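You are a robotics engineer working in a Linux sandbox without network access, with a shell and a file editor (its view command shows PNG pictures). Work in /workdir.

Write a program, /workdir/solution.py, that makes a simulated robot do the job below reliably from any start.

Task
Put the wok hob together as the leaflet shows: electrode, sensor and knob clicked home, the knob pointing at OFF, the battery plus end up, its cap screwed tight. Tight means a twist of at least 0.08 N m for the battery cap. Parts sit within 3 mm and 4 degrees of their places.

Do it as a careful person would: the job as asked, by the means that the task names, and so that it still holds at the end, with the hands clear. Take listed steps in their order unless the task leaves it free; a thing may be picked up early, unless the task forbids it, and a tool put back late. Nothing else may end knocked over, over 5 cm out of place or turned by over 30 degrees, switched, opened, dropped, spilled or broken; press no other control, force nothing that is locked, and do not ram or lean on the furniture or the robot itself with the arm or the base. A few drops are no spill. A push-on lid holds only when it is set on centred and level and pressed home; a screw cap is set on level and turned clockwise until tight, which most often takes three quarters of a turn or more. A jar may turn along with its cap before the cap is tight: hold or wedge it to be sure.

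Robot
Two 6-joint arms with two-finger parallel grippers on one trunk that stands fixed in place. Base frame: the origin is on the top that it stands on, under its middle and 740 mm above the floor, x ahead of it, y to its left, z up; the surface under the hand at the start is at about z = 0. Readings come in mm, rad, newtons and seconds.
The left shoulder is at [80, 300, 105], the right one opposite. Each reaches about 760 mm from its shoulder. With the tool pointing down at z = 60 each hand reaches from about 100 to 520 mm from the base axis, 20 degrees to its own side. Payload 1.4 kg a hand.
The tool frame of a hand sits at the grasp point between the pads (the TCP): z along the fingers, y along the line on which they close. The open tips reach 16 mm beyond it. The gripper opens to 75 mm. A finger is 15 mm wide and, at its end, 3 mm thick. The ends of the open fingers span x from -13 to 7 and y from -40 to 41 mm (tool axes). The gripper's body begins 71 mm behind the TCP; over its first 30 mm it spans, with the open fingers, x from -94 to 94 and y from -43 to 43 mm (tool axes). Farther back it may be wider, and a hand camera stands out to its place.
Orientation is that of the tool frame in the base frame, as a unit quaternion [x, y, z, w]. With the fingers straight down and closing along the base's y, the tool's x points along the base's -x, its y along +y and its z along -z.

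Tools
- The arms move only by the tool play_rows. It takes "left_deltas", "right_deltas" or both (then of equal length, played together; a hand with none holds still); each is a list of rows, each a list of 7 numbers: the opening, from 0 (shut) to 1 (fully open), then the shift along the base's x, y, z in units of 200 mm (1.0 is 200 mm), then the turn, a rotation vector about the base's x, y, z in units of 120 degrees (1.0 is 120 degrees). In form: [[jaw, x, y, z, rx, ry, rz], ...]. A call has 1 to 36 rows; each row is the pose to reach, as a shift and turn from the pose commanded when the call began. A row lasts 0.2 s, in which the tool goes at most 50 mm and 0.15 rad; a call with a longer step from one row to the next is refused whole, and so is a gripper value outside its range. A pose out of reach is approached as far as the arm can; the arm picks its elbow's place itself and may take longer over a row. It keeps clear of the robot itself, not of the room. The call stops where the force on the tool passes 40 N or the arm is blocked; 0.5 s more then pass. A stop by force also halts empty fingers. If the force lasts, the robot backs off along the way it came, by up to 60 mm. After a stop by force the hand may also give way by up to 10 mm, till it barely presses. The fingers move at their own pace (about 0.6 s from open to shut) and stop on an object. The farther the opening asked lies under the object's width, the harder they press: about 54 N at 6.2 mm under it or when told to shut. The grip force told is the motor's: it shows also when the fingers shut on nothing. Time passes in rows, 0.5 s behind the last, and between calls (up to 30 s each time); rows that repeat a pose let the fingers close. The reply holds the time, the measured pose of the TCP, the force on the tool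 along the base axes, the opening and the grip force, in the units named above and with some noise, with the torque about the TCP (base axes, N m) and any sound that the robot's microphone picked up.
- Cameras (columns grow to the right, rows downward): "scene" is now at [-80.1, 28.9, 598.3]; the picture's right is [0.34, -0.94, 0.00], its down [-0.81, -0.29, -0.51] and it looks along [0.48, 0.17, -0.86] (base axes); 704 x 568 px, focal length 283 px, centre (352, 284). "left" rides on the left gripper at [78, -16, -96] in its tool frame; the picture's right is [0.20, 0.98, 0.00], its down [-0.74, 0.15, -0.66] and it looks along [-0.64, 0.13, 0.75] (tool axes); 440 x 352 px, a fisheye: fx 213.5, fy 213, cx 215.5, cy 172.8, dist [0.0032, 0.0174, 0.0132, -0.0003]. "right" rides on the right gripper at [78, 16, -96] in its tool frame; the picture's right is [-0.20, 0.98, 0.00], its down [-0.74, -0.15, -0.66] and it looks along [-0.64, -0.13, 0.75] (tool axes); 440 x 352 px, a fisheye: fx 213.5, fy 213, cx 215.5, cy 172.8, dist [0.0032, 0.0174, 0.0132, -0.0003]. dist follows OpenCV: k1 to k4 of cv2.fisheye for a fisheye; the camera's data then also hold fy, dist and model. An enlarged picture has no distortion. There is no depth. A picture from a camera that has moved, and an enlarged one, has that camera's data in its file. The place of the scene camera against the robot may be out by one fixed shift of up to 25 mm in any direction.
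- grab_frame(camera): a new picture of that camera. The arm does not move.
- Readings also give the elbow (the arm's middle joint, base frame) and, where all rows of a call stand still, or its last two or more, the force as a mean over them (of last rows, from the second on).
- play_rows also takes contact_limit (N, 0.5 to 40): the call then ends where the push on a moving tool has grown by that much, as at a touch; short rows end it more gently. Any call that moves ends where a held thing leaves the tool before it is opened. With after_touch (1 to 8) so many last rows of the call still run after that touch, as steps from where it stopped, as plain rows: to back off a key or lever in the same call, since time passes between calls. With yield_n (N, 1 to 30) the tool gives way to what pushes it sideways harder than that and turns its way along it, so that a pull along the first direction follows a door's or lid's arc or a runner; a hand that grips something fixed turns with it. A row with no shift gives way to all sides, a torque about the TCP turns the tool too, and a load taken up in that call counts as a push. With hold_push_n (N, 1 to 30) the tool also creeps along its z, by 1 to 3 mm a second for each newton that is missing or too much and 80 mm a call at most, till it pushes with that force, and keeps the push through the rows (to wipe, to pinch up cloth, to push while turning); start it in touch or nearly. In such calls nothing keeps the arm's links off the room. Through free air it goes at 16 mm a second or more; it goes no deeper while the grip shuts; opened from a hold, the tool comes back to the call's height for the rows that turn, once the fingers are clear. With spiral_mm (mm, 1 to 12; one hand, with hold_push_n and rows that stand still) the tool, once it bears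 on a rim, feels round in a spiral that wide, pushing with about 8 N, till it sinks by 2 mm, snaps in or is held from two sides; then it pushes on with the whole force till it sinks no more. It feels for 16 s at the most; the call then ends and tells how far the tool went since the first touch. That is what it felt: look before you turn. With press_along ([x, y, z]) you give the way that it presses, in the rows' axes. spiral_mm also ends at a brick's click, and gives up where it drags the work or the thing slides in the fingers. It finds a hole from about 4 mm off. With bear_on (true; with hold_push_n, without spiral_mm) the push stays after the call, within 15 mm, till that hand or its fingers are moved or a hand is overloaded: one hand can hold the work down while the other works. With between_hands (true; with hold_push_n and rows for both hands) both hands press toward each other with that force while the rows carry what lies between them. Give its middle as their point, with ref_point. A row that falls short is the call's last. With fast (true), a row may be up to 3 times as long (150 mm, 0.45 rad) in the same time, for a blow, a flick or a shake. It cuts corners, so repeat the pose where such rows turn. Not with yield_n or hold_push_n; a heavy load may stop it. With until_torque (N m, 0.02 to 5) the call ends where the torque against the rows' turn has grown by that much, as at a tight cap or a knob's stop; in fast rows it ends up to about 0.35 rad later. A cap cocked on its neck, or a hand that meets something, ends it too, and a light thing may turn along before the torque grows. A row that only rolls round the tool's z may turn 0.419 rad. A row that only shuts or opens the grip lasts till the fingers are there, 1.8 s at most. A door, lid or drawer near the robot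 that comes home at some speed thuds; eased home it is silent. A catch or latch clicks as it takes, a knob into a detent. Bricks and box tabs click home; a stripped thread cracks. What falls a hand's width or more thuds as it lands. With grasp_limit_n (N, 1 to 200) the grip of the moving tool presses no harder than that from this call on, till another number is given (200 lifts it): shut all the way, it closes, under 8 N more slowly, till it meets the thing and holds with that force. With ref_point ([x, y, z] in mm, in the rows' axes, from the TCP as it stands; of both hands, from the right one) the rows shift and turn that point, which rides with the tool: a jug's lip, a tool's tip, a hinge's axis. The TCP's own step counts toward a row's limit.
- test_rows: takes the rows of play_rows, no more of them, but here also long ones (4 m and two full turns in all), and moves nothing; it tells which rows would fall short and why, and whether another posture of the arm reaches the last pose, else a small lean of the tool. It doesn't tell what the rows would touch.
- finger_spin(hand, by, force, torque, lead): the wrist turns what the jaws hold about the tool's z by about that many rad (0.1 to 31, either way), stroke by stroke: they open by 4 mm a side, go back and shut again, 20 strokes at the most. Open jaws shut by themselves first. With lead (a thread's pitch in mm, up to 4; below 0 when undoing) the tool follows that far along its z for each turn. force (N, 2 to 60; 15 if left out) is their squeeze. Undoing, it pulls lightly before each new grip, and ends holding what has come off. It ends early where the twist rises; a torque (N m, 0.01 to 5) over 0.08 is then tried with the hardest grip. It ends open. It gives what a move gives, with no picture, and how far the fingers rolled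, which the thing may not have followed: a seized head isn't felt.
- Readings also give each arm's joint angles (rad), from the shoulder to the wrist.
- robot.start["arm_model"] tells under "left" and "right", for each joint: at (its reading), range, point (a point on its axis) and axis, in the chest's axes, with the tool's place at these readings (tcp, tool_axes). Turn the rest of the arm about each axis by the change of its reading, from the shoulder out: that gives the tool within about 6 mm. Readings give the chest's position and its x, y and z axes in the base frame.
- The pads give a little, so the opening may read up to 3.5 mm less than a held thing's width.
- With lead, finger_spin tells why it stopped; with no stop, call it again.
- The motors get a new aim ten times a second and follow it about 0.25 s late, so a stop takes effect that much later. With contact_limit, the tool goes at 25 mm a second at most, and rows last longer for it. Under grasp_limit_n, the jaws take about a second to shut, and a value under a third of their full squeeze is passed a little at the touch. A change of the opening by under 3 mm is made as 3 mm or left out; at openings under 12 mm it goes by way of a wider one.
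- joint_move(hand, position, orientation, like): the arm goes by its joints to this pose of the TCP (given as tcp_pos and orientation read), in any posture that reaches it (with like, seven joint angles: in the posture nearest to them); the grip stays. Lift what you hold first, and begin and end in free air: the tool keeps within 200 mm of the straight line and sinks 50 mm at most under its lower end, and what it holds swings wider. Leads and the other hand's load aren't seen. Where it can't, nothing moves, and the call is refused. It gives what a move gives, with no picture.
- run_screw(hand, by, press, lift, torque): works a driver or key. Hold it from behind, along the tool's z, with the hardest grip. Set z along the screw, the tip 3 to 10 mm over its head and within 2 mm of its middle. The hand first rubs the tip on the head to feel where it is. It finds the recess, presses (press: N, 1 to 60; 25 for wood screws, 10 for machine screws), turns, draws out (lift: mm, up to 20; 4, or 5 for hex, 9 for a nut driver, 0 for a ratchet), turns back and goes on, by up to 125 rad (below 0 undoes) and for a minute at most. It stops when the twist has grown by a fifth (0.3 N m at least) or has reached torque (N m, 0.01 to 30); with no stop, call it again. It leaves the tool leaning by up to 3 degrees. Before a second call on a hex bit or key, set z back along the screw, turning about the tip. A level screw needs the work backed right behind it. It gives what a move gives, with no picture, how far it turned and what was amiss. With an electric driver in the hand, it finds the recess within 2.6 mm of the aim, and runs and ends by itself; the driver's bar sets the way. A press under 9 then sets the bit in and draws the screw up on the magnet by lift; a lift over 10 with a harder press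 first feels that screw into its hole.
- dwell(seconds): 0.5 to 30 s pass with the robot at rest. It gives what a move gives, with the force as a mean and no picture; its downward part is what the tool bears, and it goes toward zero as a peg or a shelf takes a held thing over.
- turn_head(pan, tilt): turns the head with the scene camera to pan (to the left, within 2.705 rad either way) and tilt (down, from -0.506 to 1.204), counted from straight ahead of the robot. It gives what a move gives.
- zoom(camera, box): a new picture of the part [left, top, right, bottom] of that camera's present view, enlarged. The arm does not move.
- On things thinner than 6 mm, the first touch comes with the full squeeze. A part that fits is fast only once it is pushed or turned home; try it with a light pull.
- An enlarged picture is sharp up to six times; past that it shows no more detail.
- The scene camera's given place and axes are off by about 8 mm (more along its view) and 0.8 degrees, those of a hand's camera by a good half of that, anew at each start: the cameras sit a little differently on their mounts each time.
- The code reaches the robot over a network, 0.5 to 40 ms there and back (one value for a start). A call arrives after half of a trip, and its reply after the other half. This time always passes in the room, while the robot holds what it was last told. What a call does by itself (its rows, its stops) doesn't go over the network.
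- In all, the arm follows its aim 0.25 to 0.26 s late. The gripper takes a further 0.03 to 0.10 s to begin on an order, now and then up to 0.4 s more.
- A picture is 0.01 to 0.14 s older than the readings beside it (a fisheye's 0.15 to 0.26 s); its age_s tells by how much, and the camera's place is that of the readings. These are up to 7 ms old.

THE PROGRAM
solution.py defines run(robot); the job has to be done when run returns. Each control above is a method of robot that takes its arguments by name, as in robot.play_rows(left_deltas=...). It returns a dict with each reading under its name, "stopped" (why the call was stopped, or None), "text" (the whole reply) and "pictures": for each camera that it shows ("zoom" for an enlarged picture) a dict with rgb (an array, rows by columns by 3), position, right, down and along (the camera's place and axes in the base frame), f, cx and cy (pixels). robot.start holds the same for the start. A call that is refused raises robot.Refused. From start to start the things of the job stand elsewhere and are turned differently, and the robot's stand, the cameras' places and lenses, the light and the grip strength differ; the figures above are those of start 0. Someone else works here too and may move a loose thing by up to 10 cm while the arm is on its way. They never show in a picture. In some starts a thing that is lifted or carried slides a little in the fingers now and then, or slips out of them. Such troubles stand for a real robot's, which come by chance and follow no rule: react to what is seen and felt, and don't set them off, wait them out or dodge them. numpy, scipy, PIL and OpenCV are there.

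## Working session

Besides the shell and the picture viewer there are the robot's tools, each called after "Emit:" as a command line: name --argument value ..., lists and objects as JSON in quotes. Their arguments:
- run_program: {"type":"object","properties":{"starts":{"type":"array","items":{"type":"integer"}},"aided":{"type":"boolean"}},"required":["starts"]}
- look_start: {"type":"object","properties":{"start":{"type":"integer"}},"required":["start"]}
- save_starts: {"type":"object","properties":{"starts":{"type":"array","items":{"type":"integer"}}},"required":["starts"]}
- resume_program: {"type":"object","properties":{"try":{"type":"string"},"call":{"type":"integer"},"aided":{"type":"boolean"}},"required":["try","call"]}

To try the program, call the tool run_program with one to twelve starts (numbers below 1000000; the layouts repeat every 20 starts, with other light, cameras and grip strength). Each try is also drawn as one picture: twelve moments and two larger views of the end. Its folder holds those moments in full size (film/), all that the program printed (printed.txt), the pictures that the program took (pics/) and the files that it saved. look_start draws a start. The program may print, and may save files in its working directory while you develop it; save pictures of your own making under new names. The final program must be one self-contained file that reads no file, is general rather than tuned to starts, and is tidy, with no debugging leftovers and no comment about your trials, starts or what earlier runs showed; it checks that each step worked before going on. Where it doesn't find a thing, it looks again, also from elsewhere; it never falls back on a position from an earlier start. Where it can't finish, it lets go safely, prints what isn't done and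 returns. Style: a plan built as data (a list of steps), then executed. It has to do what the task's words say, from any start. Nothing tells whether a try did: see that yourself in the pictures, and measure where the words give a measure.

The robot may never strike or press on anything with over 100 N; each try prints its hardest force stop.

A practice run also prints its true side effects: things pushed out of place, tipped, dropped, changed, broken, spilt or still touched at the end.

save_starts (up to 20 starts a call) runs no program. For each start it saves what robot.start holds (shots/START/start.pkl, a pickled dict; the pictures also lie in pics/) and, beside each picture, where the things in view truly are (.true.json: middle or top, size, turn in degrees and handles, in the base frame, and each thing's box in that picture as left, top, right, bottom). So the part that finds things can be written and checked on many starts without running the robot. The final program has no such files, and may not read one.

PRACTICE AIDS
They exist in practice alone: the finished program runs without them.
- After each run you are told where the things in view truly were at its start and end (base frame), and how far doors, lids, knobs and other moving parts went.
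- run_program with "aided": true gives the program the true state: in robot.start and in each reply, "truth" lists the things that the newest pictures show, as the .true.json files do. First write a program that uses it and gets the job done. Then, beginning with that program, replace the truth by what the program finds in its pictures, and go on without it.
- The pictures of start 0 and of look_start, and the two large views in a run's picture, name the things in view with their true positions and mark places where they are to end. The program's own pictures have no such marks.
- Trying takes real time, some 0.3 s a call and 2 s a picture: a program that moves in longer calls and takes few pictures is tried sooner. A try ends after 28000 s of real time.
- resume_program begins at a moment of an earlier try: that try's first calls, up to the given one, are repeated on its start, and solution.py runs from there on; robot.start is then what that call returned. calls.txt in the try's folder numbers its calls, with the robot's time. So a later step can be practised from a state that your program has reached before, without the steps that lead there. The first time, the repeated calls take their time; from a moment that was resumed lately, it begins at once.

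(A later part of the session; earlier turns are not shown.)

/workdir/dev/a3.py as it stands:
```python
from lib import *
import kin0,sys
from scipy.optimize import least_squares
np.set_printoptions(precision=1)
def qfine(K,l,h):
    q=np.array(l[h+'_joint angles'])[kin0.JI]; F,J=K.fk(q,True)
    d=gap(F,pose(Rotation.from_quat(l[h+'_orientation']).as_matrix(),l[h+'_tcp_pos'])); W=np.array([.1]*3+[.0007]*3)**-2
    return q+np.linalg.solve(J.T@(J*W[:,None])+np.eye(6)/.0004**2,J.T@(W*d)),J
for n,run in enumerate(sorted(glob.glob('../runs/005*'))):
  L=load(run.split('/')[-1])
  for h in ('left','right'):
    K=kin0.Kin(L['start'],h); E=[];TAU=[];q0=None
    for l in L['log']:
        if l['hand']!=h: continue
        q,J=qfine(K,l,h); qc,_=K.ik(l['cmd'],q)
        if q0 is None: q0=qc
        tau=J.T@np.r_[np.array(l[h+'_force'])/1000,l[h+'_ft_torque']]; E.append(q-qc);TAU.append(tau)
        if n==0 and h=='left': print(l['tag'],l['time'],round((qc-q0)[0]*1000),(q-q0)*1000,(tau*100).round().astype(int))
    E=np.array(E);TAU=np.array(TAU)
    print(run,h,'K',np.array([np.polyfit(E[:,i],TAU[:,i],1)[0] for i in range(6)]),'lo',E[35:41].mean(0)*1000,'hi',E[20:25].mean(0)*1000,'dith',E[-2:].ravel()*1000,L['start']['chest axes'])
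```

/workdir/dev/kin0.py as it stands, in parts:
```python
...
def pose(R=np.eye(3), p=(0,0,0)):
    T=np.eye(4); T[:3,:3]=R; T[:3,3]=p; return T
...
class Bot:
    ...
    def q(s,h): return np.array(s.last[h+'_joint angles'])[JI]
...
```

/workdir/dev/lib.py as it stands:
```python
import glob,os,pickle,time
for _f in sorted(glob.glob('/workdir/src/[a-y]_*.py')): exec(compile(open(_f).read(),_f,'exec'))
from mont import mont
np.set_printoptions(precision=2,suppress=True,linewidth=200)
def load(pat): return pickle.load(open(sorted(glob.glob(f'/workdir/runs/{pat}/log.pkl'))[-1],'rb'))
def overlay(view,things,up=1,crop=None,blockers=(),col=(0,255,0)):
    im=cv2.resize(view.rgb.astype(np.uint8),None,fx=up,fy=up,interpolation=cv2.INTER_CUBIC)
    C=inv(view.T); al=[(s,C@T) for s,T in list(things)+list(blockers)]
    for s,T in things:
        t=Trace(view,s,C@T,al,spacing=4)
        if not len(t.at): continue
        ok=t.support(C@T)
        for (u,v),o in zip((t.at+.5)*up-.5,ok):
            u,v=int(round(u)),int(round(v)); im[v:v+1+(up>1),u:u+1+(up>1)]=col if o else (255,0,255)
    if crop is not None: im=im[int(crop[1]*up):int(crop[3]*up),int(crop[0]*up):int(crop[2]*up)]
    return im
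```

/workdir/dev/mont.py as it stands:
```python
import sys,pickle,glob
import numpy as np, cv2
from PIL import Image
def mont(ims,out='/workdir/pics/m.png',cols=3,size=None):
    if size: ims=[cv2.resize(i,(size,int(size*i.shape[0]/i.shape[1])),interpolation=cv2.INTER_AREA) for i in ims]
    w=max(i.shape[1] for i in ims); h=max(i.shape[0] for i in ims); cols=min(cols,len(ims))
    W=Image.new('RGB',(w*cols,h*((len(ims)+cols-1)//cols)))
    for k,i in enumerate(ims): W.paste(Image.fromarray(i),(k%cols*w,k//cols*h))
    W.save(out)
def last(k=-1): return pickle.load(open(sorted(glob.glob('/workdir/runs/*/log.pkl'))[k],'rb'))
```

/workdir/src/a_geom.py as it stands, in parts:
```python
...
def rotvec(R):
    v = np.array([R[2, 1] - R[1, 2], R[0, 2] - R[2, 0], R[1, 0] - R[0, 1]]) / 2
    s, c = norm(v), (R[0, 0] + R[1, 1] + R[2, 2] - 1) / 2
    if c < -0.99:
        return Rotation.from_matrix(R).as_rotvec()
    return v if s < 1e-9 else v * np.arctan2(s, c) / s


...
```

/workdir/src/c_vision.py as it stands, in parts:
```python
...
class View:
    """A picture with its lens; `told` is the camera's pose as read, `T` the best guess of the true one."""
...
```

```bash
cd /workdir/dev; python3 a3.py
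```

```text
 2.2 0 [2.2 5.9 4.9 3.3 1.  0.4] [  0  23 -22 -36  -3  -1]
step 2.9 2 [2.8 6.  5.  3.2 0.7 0.6] [ 13 -32 -59 -33  -7  -1]
step 3.7 4 [2.7 5.9 5.1 4.6 0.8 0.6] [-11  -7  12  18   9  -5]
step 4.4 6 [2.8 5.4 6.6 3.5 0.7 0.6] [-10 -11 -53 -45   7  -5]
step 5.2 8 [5.1 6.  6.6 7.9 3.2 9.2] [-19  16  16   5  11  -6]
step 5.9 10 [9.4 7.4 6.6 7.9 9.6 8. ] [ -5  -9 -28 -21   5  -3]
step 6.8 12 [ 6.   9.3 13.6 10.3  7.6  7.3] [ 19  98 209 132  -8   8]
step 7.5 14 [11.   9.5 13.6 10.1  9.6  9.4] [13 -6 -1  8 -2 -1]
step 8.3 16 [16.2 12.5 14.  11.4 18.  14.4] [-1 17 60 44 -2 -7]
step 9.0 14 [14.3 12.7 14.2 13.7 16.6 14.6] [-11  29  59  35   5   1]
step 9.8 12 [12.9 14.6  8.7 15.4 16.7 14.7] [  7 -37 -42 -11  -4   3]
step 10.6 10 [11.2 12.6 10.3 11.9 16.5 14.9] [ 5 35 90 63 -5  4]
step 11.3 8 [13.2 12.7  9.4 12.  16.6 14.8] [ 25  31  52  28 -10   3]
step 12.1 6 [ 9.3 11.3  3.5 11.5 10.  14.7] [  17  -42 -175 -140  -11    8]
step 12.8 4 [7.5 7.2 3.  5.1 7.8 5.6] [ 27 -22 -62 -44 -16   3]
step 13.6 2 [5.4 7.7 2.8 6.2 6.  3.6] [14 11 22 13 -7  4]
step 14.3 0 [6.2 3.9 1.8 3.  7.1 5.4] [-1 28 44 22  1  0]
step 15.1 -2 [ 5.5  5.5 -2.   3.7  7.5  4.2] [ 29  10  29  24 -16  11]
step 15.8 -4 [ 0.3  2.8 -1.9 -0.6  0.5  3.9] [ 11  23  -3 -19 -10   6]
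step 16.7 -6 [ -1.2   0.8 -10.3   0.3  -1.5   0.8] [ -30  -30 -108  -84   14    5]
step 17.6 -8 [  0.9   0.6 -16.5   0.2   0.1  -1.7] [ -29  -30 -113  -88   12   -5]
step 18.4 -10 [ -4.    0.3 -17.3  -0.4  -1.4  -2.6] [  8  82 136  75  -3   9]
step 19.1 -12 [-10.7  -8.9 -14.1  -7.1  -9.8  -4.3] [ 56  66  91  42 -27   8]
step 19.9 -14 [-13.2  -8.7 -19.2  -7.5 -11.7 -11.4] [ 18  12  21  11 -10   7]
step 20.6 -16 [-13.2 -10.  -19.1  -8.8 -11.3 -11.5] [ 22  22  65  49 -11   3]
step 21.4 -14 [-11.9 -10.2 -19.1  -8.6 -11.3 -11.7] [-24  22 -31 -48  13  -9]
step 22.1 -12 [-10.4 -10.2 -15.7 -10.2 -10.7 -11. ] [ 10 -36 -74 -48  -3  -3]
step 22.9 -10 [-11.1  -8.8 -14.3  -8.4 -11.6 -11.4] [ 2 29 62 39 -2 -1]
step 23.6 -8 [ -9.3  -9.6  -8.6  -8.8 -11.3  -9.6] [-13 -23 -72 -55   4  -3]
step 24.4 -6 [-11.6  -6.1 -10.6  -5.5 -11.4 -11.6] [  15  -50 -147 -108   -7    6]
step 25.1 -4 [ -6.4  -5.7 -10.4  -5.3  -6.7  -1. ] [-29 -49 -55 -21  13  -6]
step 25.9 -2 [-2.  -1.4 -9.  -0.3 -1.  -2.2] [ -5  -7 -17 -16   2  -1]
step 26.6 0 [ 1.6 -2.3 -1.2 -1.5  2.4  0.3] [  3 -42 -48 -17  -5  -4]
step 27.4 2 [ 1.1 -1.3 -1.8 -0.6  1.   0.1] [-24  32  -5 -29  14  -2]
step 28.1 4 [0.9 2.2 1.4 3.1 0.7 0.2] [-31   6  20  15  14  -4]
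step 28.9 6 [2.5 1.8 9.9 1.7 0.8 0.5] [-44 -11 -35 -24  25  -8]
step 29.6 8 [5.1 2.8 9.7 3.2 4.5 9.1] [ -1  -4 -30 -29  -1  -1]
step 30.4 10 [ 7.5  5.6 13.9  4.6  9.8  8. ] [ -5  62 193 142   2   4]
step 31.2 12 [10.9  7.  13.8  8.6 10.4  9.4] [-27 -40 -16  17  12  -8]
step 31.9 14 [10.8  5.9 14.3  8.6 10.8  9.8] [ -4 -23 -31 -15   7  -5]
step 32.7 16 [13.2 10.9 14.5 11.8 12.3 17.9] [-17  15  26  12   9  -7]
wait 34.2 16 [13.2 10.5 15.7 11.3 12.3 17.9] [-28 -19 -11  -1  17  -9]
wait 35.8 16 [14.  10.5 15.7 11.3 12.8 18. ] [-10 -19  -8   3   5  -4]
wait 37.3 16 [14.2 10.5 15.7 11.3 12.8 18. ] [ 2  3 -2 -7  0 -5]
../runs/005_start10 left K [ 15.8  11.4  59.9 -19.8 -10.7   5.9] lo [-2.7 -5.3  1.7 -4.6 -2.9 -1.9] hi [ 4.   6.7 -5.3  7.3  5.2  5.7] dith [-2.  -5.5 -0.3 -4.7 -3.2  2.  -1.8 -5.5 -0.3 -4.7 -3.2  2. ] [[1.0, 0.0, 0.0], [0.0, 1.0, 0.0], [0.0, 0.0, 1.0]]Traceback (most recent call last):
  File "/workdir/dev/a3.py", line 20, in <module>
    print(run,h,'K',np.array([np.polyfit(E[:,i],TAU[:,i],1)[0] for i in range(6)]),'lo',E[35:41].mean(0)*1000,'hi',E[20:25].mean(0)*1000,'dith',E[-2:].ravel()*1000,L['start']['chest axes'])
                                         ~^^^^^
IndexError: too many indices for array: array is 1-dimensional, but 2 were indexed
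```

```bash
cd /workdir/dev; python3 - <<'EOF'
from lib import *
np.set_printoptions(precision=1)
A,B=load('005_start2'),load('005_start10')
for a,b in zip(A['log'],B['log']):
    print(a['cmd'][:3,3],*[(l['left_tcp_pos']-l['cmd'][:3,3],np.array(l['left_force']),np.array(l['left_ft_torque'])*100)[k] for l in (a,b) for k in (0,1,2)])
EOF
```

```text
[380. 300. 260.] [-1.1 -1.3 -1.8] [-0.1 -0.7  0.1] [-2.  3.  0.] [-0.3 -0.4 -3.5] [1.7 0.1 0.3] [-4.  6. -3.]
[379.6 299.6 258.6] [ 0.1 -1.7  0.1] [ 1.9 -0.1  2.1] [ 3.  3. -1.] [ 0.1 -0.4 -2.2] [ 1.  -0.3  1.7] [-1.  4. -3.]
[379.2 299.2 257.3] [ 0.2 -2.1  1.4] [4.9 0.7 5. ] [ 0.  1. -6.] [ 0.1  0.1 -1. ] [-0.7  0.4 -0.1] [ 4.  1. -2.]
[378.9 298.8 255.9] [ 0.  -0.9  1.4] [0.3 0.6 1.2] [-2.  4. -2.] [0.4 0.4 0.3] [1.6 0.4 1.2] [ 2.  1. -3.]
[378.5 298.4 254.6] [ 0.1 -0.8  2.2] [-0.5  0.6  0.6] [-2. -3. -3.] [0.  0.3 1. ] [ 0.   0.7 -0.5] [ 1.  1. -3.]
[378.1 298.  253.2] [-0.3 -0.4  0.7] [1.1 0.7 0.3] [-2.  3. -2.] [0.5 0.3 1.9] [0.7 0.2 0.7] [ 2.  1. -1.]
[377.7 297.7 251.9] [-0.4 -0.2  1.1] [-1.1  0.5  0.3] [ 0.  1. -2.] [-0.2  1.4  0.5] [-4.2 -0.8 -5.6] [ 3. -7.  7.]
[377.3 297.3 250.5] [ 0.4 -0.7  1.5] [-1.4  0.5 -0.1] [-4. -4. -4.] [0.3 0.4 1.8] [-0.2 -0.4  0.3] [5. 6. 0.]
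[376.8 296.9 249.2] [ 0.5 -0.4  2.7] [-0.7  0.4 -0.2] [-1.  0. -2.] [0.8 0.5 1.9] [-1.6  0.3 -1.5] [-3. -4. -8.]
[377.3 297.3 250.5] [0.1 0.6 0.6] [ 4.  -1.2  4.3] [2. 8. 3.] [-0.2  0.4  0.4] [-1.1  0.3 -1.6] [-1. -2.  2.]
[377.7 297.7 251.9] [-0.3  0.1 -1.2] [-0.3 -1.  -1.6] [ 1. -4.  3.] [0.  0.3 0. ] [ 0.2 -0.3  1.5] [0. 5. 2.]
[378.1 298.  253.2] [-0.6 -0.2 -2.3] [-0.5  0.5 -1.7] [-2.  2. -1.] [-0.2  0.4 -1. ] [-2.1 -0.2 -2.3] [-2. -3.  2.]
[378.5 298.4 254.6] [-0.2 -0.8 -1.5] [-1.4  0.4 -0.9] [-2. -3. -4.] [-0.5 -0.6 -2.2] [-0.8 -0.8 -1.5] [ 4. -2.  1.]
[378.9 298.8 255.9] [-0.3 -0.3 -1.8] [-1.5  0.6 -1.9] [ 0. -2.  2.] [-0.2 -0.7 -1.4] [ 5.  -0.7  4.2] [-2.  8.  4.]
[379.2 299.2 257.3] [-0.1  0.1 -2. ] [-0.9 -0.8 -1. ] [ 2. -3.  3.] [ 0.3 -0.5 -0.7] [ 1.5 -0.8  1.6] [-2.  3. -2.]
[379.6 299.6 258.6] [-0.2 -0.1 -1.7] [ 4.  -0.6  4.2] [-6.  7.  3.] [-0.1 -0.4 -2.3] [-0.4 -0.5 -0.6] [ 0. -1.  2.]
[380. 300. 260.] [ 0.2 -1.2 -1.2] [ 1.8 -0.1  2.1] [ 0.  9. -2.] [-0.2 -1.  -2. ] [-0.6  0.  -1.3] [ 1. -2.  1.]
[380.4 300.4 261.4] [ 0.1 -0.9 -1.8] [ 3.2 -0.9  3.9] [2. 8. 7.] [-0.2 -1.1 -2.7] [-0.7 -1.1 -0.6] [-1.  3.  6.]
[380.7 300.8 262.8] [-0.  -1.2 -1.5] [ 2.7 -1.1  2.1] [0. 7. 1.] [ 0.1 -0.9 -3.1] [ 1.  -0.4 -0.2] [-5.  2.  2.]
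[381.1 301.2 264.1] [ 0.7 -0.7 -1. ] [-2.   0.4 -2.9] [2. 0. 0.] [-0.1 -1.1 -1.3] [2.9 0.7 2.7] [-2.  5.  8.]
[381.4 301.6 265.5] [ 0.5 -0.4 -0.6] [ 3.  -1.5  4. ] [-2.  6.  8.] [ 0.3 -1.7 -0.7] [3.1 1.  2.9] [-4.  8. -3.]
[381.8 302.  266.9] [ 0.2 -1.2 -1.5] [1.2 0.8 1.7] [ 4.  2. -2.] [ 0.2 -0.8 -1.6] [-2.  -0.5 -3.9] [ 1. -4.  8.]
[382.1 302.4 268.3] [ 0.4 -0.6 -1.4] [ 0.8 -0.5  0.7] [-3.  2.  2.] [-0.5 -0.1 -0.6] [-0.9 -1.8 -2.8] [ 2. -4.  2.]
[382.4 302.8 269.7] [ 0.2 -0.4 -0.7] [ 3.9 -1.2  4.2] [0. 8. 4.] [-0.1  0.1 -0.5] [-0.3 -0.7 -0.6] [-1. -1.  4.]
[382.7 303.2 271.1] [-0.1 -0.4 -1.2] [2.1 0.  2.2] [ 0.  2. -3.] [-0.2 -0.3 -1.5] [-1.6 -0.7 -1.7] [ 0. -3.  0.]
[382.4 302.8 269.7] [0.4 0.5 0.5] [-1.6 -0.6 -2.1] [ 2. -4.  4.] [-0.  -0.1 -0. ] [2.  0.9 0.4] [ 1.  1. -5.]
[382.1 302.4 268.3] [ 0.5 -0.1  0.8] [ 0.8 -0.8  1.9] [ 1.  3. -2.] [ 0.2 -0.2  0.4] [ 1.4 -0.2  2. ] [ 3.  2. -3.]
[381.8 302.  266.9] [-0.2  0.9  1.1] [ 0.2 -0.2  1.6] [1. 0. 2.] [0.2 0.2 0.9] [-1.2  0.  -1.7] [-2. -3. -2.]
[381.4 301.6 265.5] [0.2 0.  1.7] [0.3 1.6 0.5] [ 4.  0. -1.] [0.1 0.  0.6] [1.8 0.5 1.8] [-3.  2. -3.]
[381.1 301.2 264.1] [0.2 0.8 1.4] [-1.2 -1.1 -0.5] [ 2. -2.  5.] [0.3 1.3 1.3] [ 3.6 -0.6  3.8] [1. 7. 5.]
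[380.7 300.8 262.8] [-0.2  0.4  0.7] [-2.4  0.  -3.1] [ 0. -5.  2.] [0.7 0.2 2.4] [0.2 1.  1.7] [-2. -1. -3.]
[380.4 300.4 261.4] [0.3 0.5 0.8] [-1.   0.2 -2.6] [-1.  0. -5.] [0.4 0.3 1.8] [0.4 0.2 0.3] [-1. -4. -1.]
[380. 300. 260.] [0.7 0.7 1.6] [-0.5  0.4 -0.2] [-1. -4. -2.] [ 0.2 -0.2  1. ] [0.2 0.1 1.5] [-4.  0. -6.]
[379.6 299.6 258.6] [0.5 1.4 0.6] [-1.1  1.5 -2.1] [ 1. -4. -5.] [0.5 0.2 2.3] [ 1.4  0.7 -0.3] [1. 1. 2.]
[379.2 299.2 257.3] [0.5 0.7 0.5] [-3.2 -0.2 -5.4] [ 1. -9.  4.] [0.3 0.7 1.4] [-0.5  1.  -0.5] [-2. -1. -1.]
[378.9 298.8 255.9] [-0.1  0.4  0.5] [0.8 0.4 1. ] [0. 4. 2.] [-0.3  0.6  0.4] [0.9 1.4 1. ] [ 3.  5. -1.]
[378.5 298.4 254.6] [ 0.1 -0.1  1.4] [1.  0.1 0.5] [ 2.  3. -5.] [0.2 0.5 1.4] [1.  0.1 0.6] [-2. -1. -2.]
[378.1 298.  253.2] [0.3 0.6 1.4] [ 0.2 -0.3 -0.7] [ 2. -1. -1.] [0.1 0.9 0.6] [-4.9  0.  -4.8] [ 0. -8.  5.]
[377.7 297.7 251.9] [0.9 0.7 1.8] [ 2.5 -0.4  2.5] [3. 2. 0.] [-0.3  0.2  1.2] [-0.9  1.   1. ] [-2.  3. -5.]
[377.3 297.3 250.5] [ 0.5 -0.5  1.7] [ 0.   0.2 -0.4] [ 0. -4.  0.] [0.  0.6 2.7] [0.3 0.2 0.9] [ 5. -1. -2.]
[376.8 296.9 249.2] [0.4 0.  1.3] [0.4 0.5 2.3] [ 0.  2. -3.] [0.4 0.1 2.2] [-0.4  0.7 -0.8] [ 0. -3. -5.]
[376.8 296.9 249.2] [0.4 0.  1.3] [ 0.5 -0.6  0.1] [-1.  3.  1.] [0.4 0.1 2.1] [-0.3  1.   0.3] [ 2. -6. -4.]
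[376.8 296.9 249.2] [0.4 0.  1.2] [-0.6 -0.4  0.7] [ 1. -3. -4.] [0.4 0.1 2.1] [-0.4  0.4  0.3] [ 0. -4. -3.]
[376.8 296.9 249.2] [ 0.4 -0.1  1.2] [0.4 0.1 0.9] [-2.  1.  0.] [0.4 0.  2.1] [ 0.2  0.1 -0.1] [ 1. -3. -5.]
```

```bash
cd /workdir/dev; python3 - <<'EOF'
from lib import *
import kin0
from scipy.optimize import least_squares
D=[]
for r in ('004_start2','004_start10'):
    L=load(r)
    for l in L['log']:
        h=l['hand']; D.append((1 if h=='right' else -1,np.array(l[h+'_joint angles'])[kin0.JI],np.array(l[h+'_tcp_pos']),Rotation.from_quat(l[h+'_orientation']).as_matrix()))
def fk(x,s,q):
    T=pose(rot(Z*s*q[0]),(x[0],-s*x[1],0))@pose(rot(Y*q[1]),(x[2],0,x[3]))@pose(rot(Y*q[2]),(0,0,x[4]))@pose(rot(Y*q[3]),(x[5],0,x[6]))@pose(rot(X*s*(q[4]-np.pi/2)),(0,0,x[7]))@pose(rot(Z*s*q[5]),(x[10],0,0))@pose(p=(x[8],x[11],x[9]))
    return T
r=least_squares(lambda x:np.ravel([fk(x,s,q)[:3,3]-p for s,q,p,R in D]),[60,300,20,104.9,264,-60,245,74,44,166,0,0])
print(r.x,r.fun.std(),np.std([rotvec(fk(r.x,s,q)[:3,:3].T@R) for s,q,p,R in D],0)/DEG,np.mean([rotvec(fk(r.x,s,q)[:3,:3].T@R) for s,q,p,R in D],0)/DEG)
for s in range(0,20,3):
    st=pickle.load(open(f'../shots/{s}/start.pkl','rb'))
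    for h in ('left','right'):
        v=View(st['pictures'][h],h); M=inv(pose(Rotation.from_quat(st[h+'_orientation']).as_matrix(),st[h+'_tcp_pos']))@v.T
        print(s,h,M[:3,3],rotvec(M[:3,:3])/DEG,v.focal,v.centre,st['arm_model'][h]['point'][0],st['chest position'],end=' ')
        print(st['pictures']['scene']['position'],st['pictures']['scene']['f'])
EOF
```

```text
[ 59.9  300.02  20.03 105.05 263.99 -60.04 245.1   74.09  44.08 166.25  -0.    -0.03] 0.25691080404462213 [0.06 0.07 0.07] [-0.  0. -0.]
0 left [ 78.27 -16.94 -96.53] [-34.3  -28.05  74.78] [213.5 213. ] [215.  172.3] [60.0, 300.0, -40.9] [0.0, -0.0, 104.9] [-80.1  28.9 598.3] 282.6
0 right [ 78.54  16.69 -96.69] [-29.34 -36.33  96.83] [213.5 213. ] [215.  172.3] [60.0, -300.0, -40.9] [0.0, -0.0, 104.9] [-80.1  28.9 598.3] 282.6
3 left [ 79.31 -16.03 -96.95] [-34.33 -27.87  74.77] [213.5 213. ] [215.  172.3] [60.0, 300.0, -40.9] [0.0, 0.1, 104.9] [-77.9  28.8 600.2] 302.7
3 right [ 77.72  16.64 -96.86] [-29.39 -36.23  96.88] [213.5 213. ] [215.  172.3] [60.0, -300.0, -40.9] [0.0, 0.1, 104.9] [-77.9  28.8 600.2] 302.7
6 left [ 76.97 -17.28 -97.35] [-34.38 -27.94  74.73] [213.5 213. ] [215.  172.3] [60.0, 300.0, -40.9] [0.1, 0.0, 104.9] [-78.3  23.3 598.3] 319.8
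6 right [ 78.98  16.14 -96.96] [-29.52 -36.31  96.78] [213.5 213. ] [215.  172.3] [60.0, -300.0, -40.9] [0.1, 0.0, 104.9] [-78.3  23.3 598.3] 319.8
9 left [ 79.97 -15.98 -96.65] [-34.51 -27.93  74.81] [213.5 213. ] [215.  172.3] [60.0, 300.0, -40.9] [0.1, -0.1, 105.2] [-57.2  -3.  617.9] 264.6
9 right [ 77.55  16.49 -96.8 ] [-29.5  -36.18  96.94] [213.5 213. ] [215.  172.3] [60.0, -300.0, -40.9] [0.1, -0.1, 105.2] [-57.2  -3.  617.9] 264.6
12 left [ 77.16 -15.58 -96.64] [-34.35 -27.94  74.66] [213.5 213. ] [215.  172.3] [60.0, 300.0, -40.9] [0.1, 0.1, 104.9] [-76.1  34.3 603.8] 283.7
12 right [ 78.46  15.49 -96.87] [-29.45 -36.29  96.7 ] [213.5 213. ] [215.  172.3] [60.0, -300.0, -40.9] [0.1, 0.1, 104.9] [-76.1  34.3 603.8] 283.7
15 left [ 79.34 -16.89 -96.72] [-34.4  -28.12  74.66] [213.5 213. ] [215.  172.3] [60.0, 300.0, -40.9] [-0.1, -0.1, 105.0] [-71.   -3.2 602.2] 289.7
15 right [ 78.32  16.74 -96.87] [-29.47 -36.46  96.77] [213.5 213. ] [215.  172.3] [60.0, -300.0, -40.9] [-0.1, -0.1, 105.0] [-71.   -3.2 602.2] 289.7
18 left [ 77.76 -17.58 -96.72] [-34.44 -27.9   74.73] [213.5 213. ] [215.  172.3] [60.0, 300.0, -40.9] [0.1, -0.0, 105.0] [-76.6  15.7 598.3] 324.3
18 right [ 78.56  16.29 -97.28] [-29.52 -36.1   96.85] [213.5 213. ] [215.  172.3] [60.0, -300.0, -40.9] [0.1, -0.0, 105.0] [-76.6  15.7 598.3] 324.3
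```

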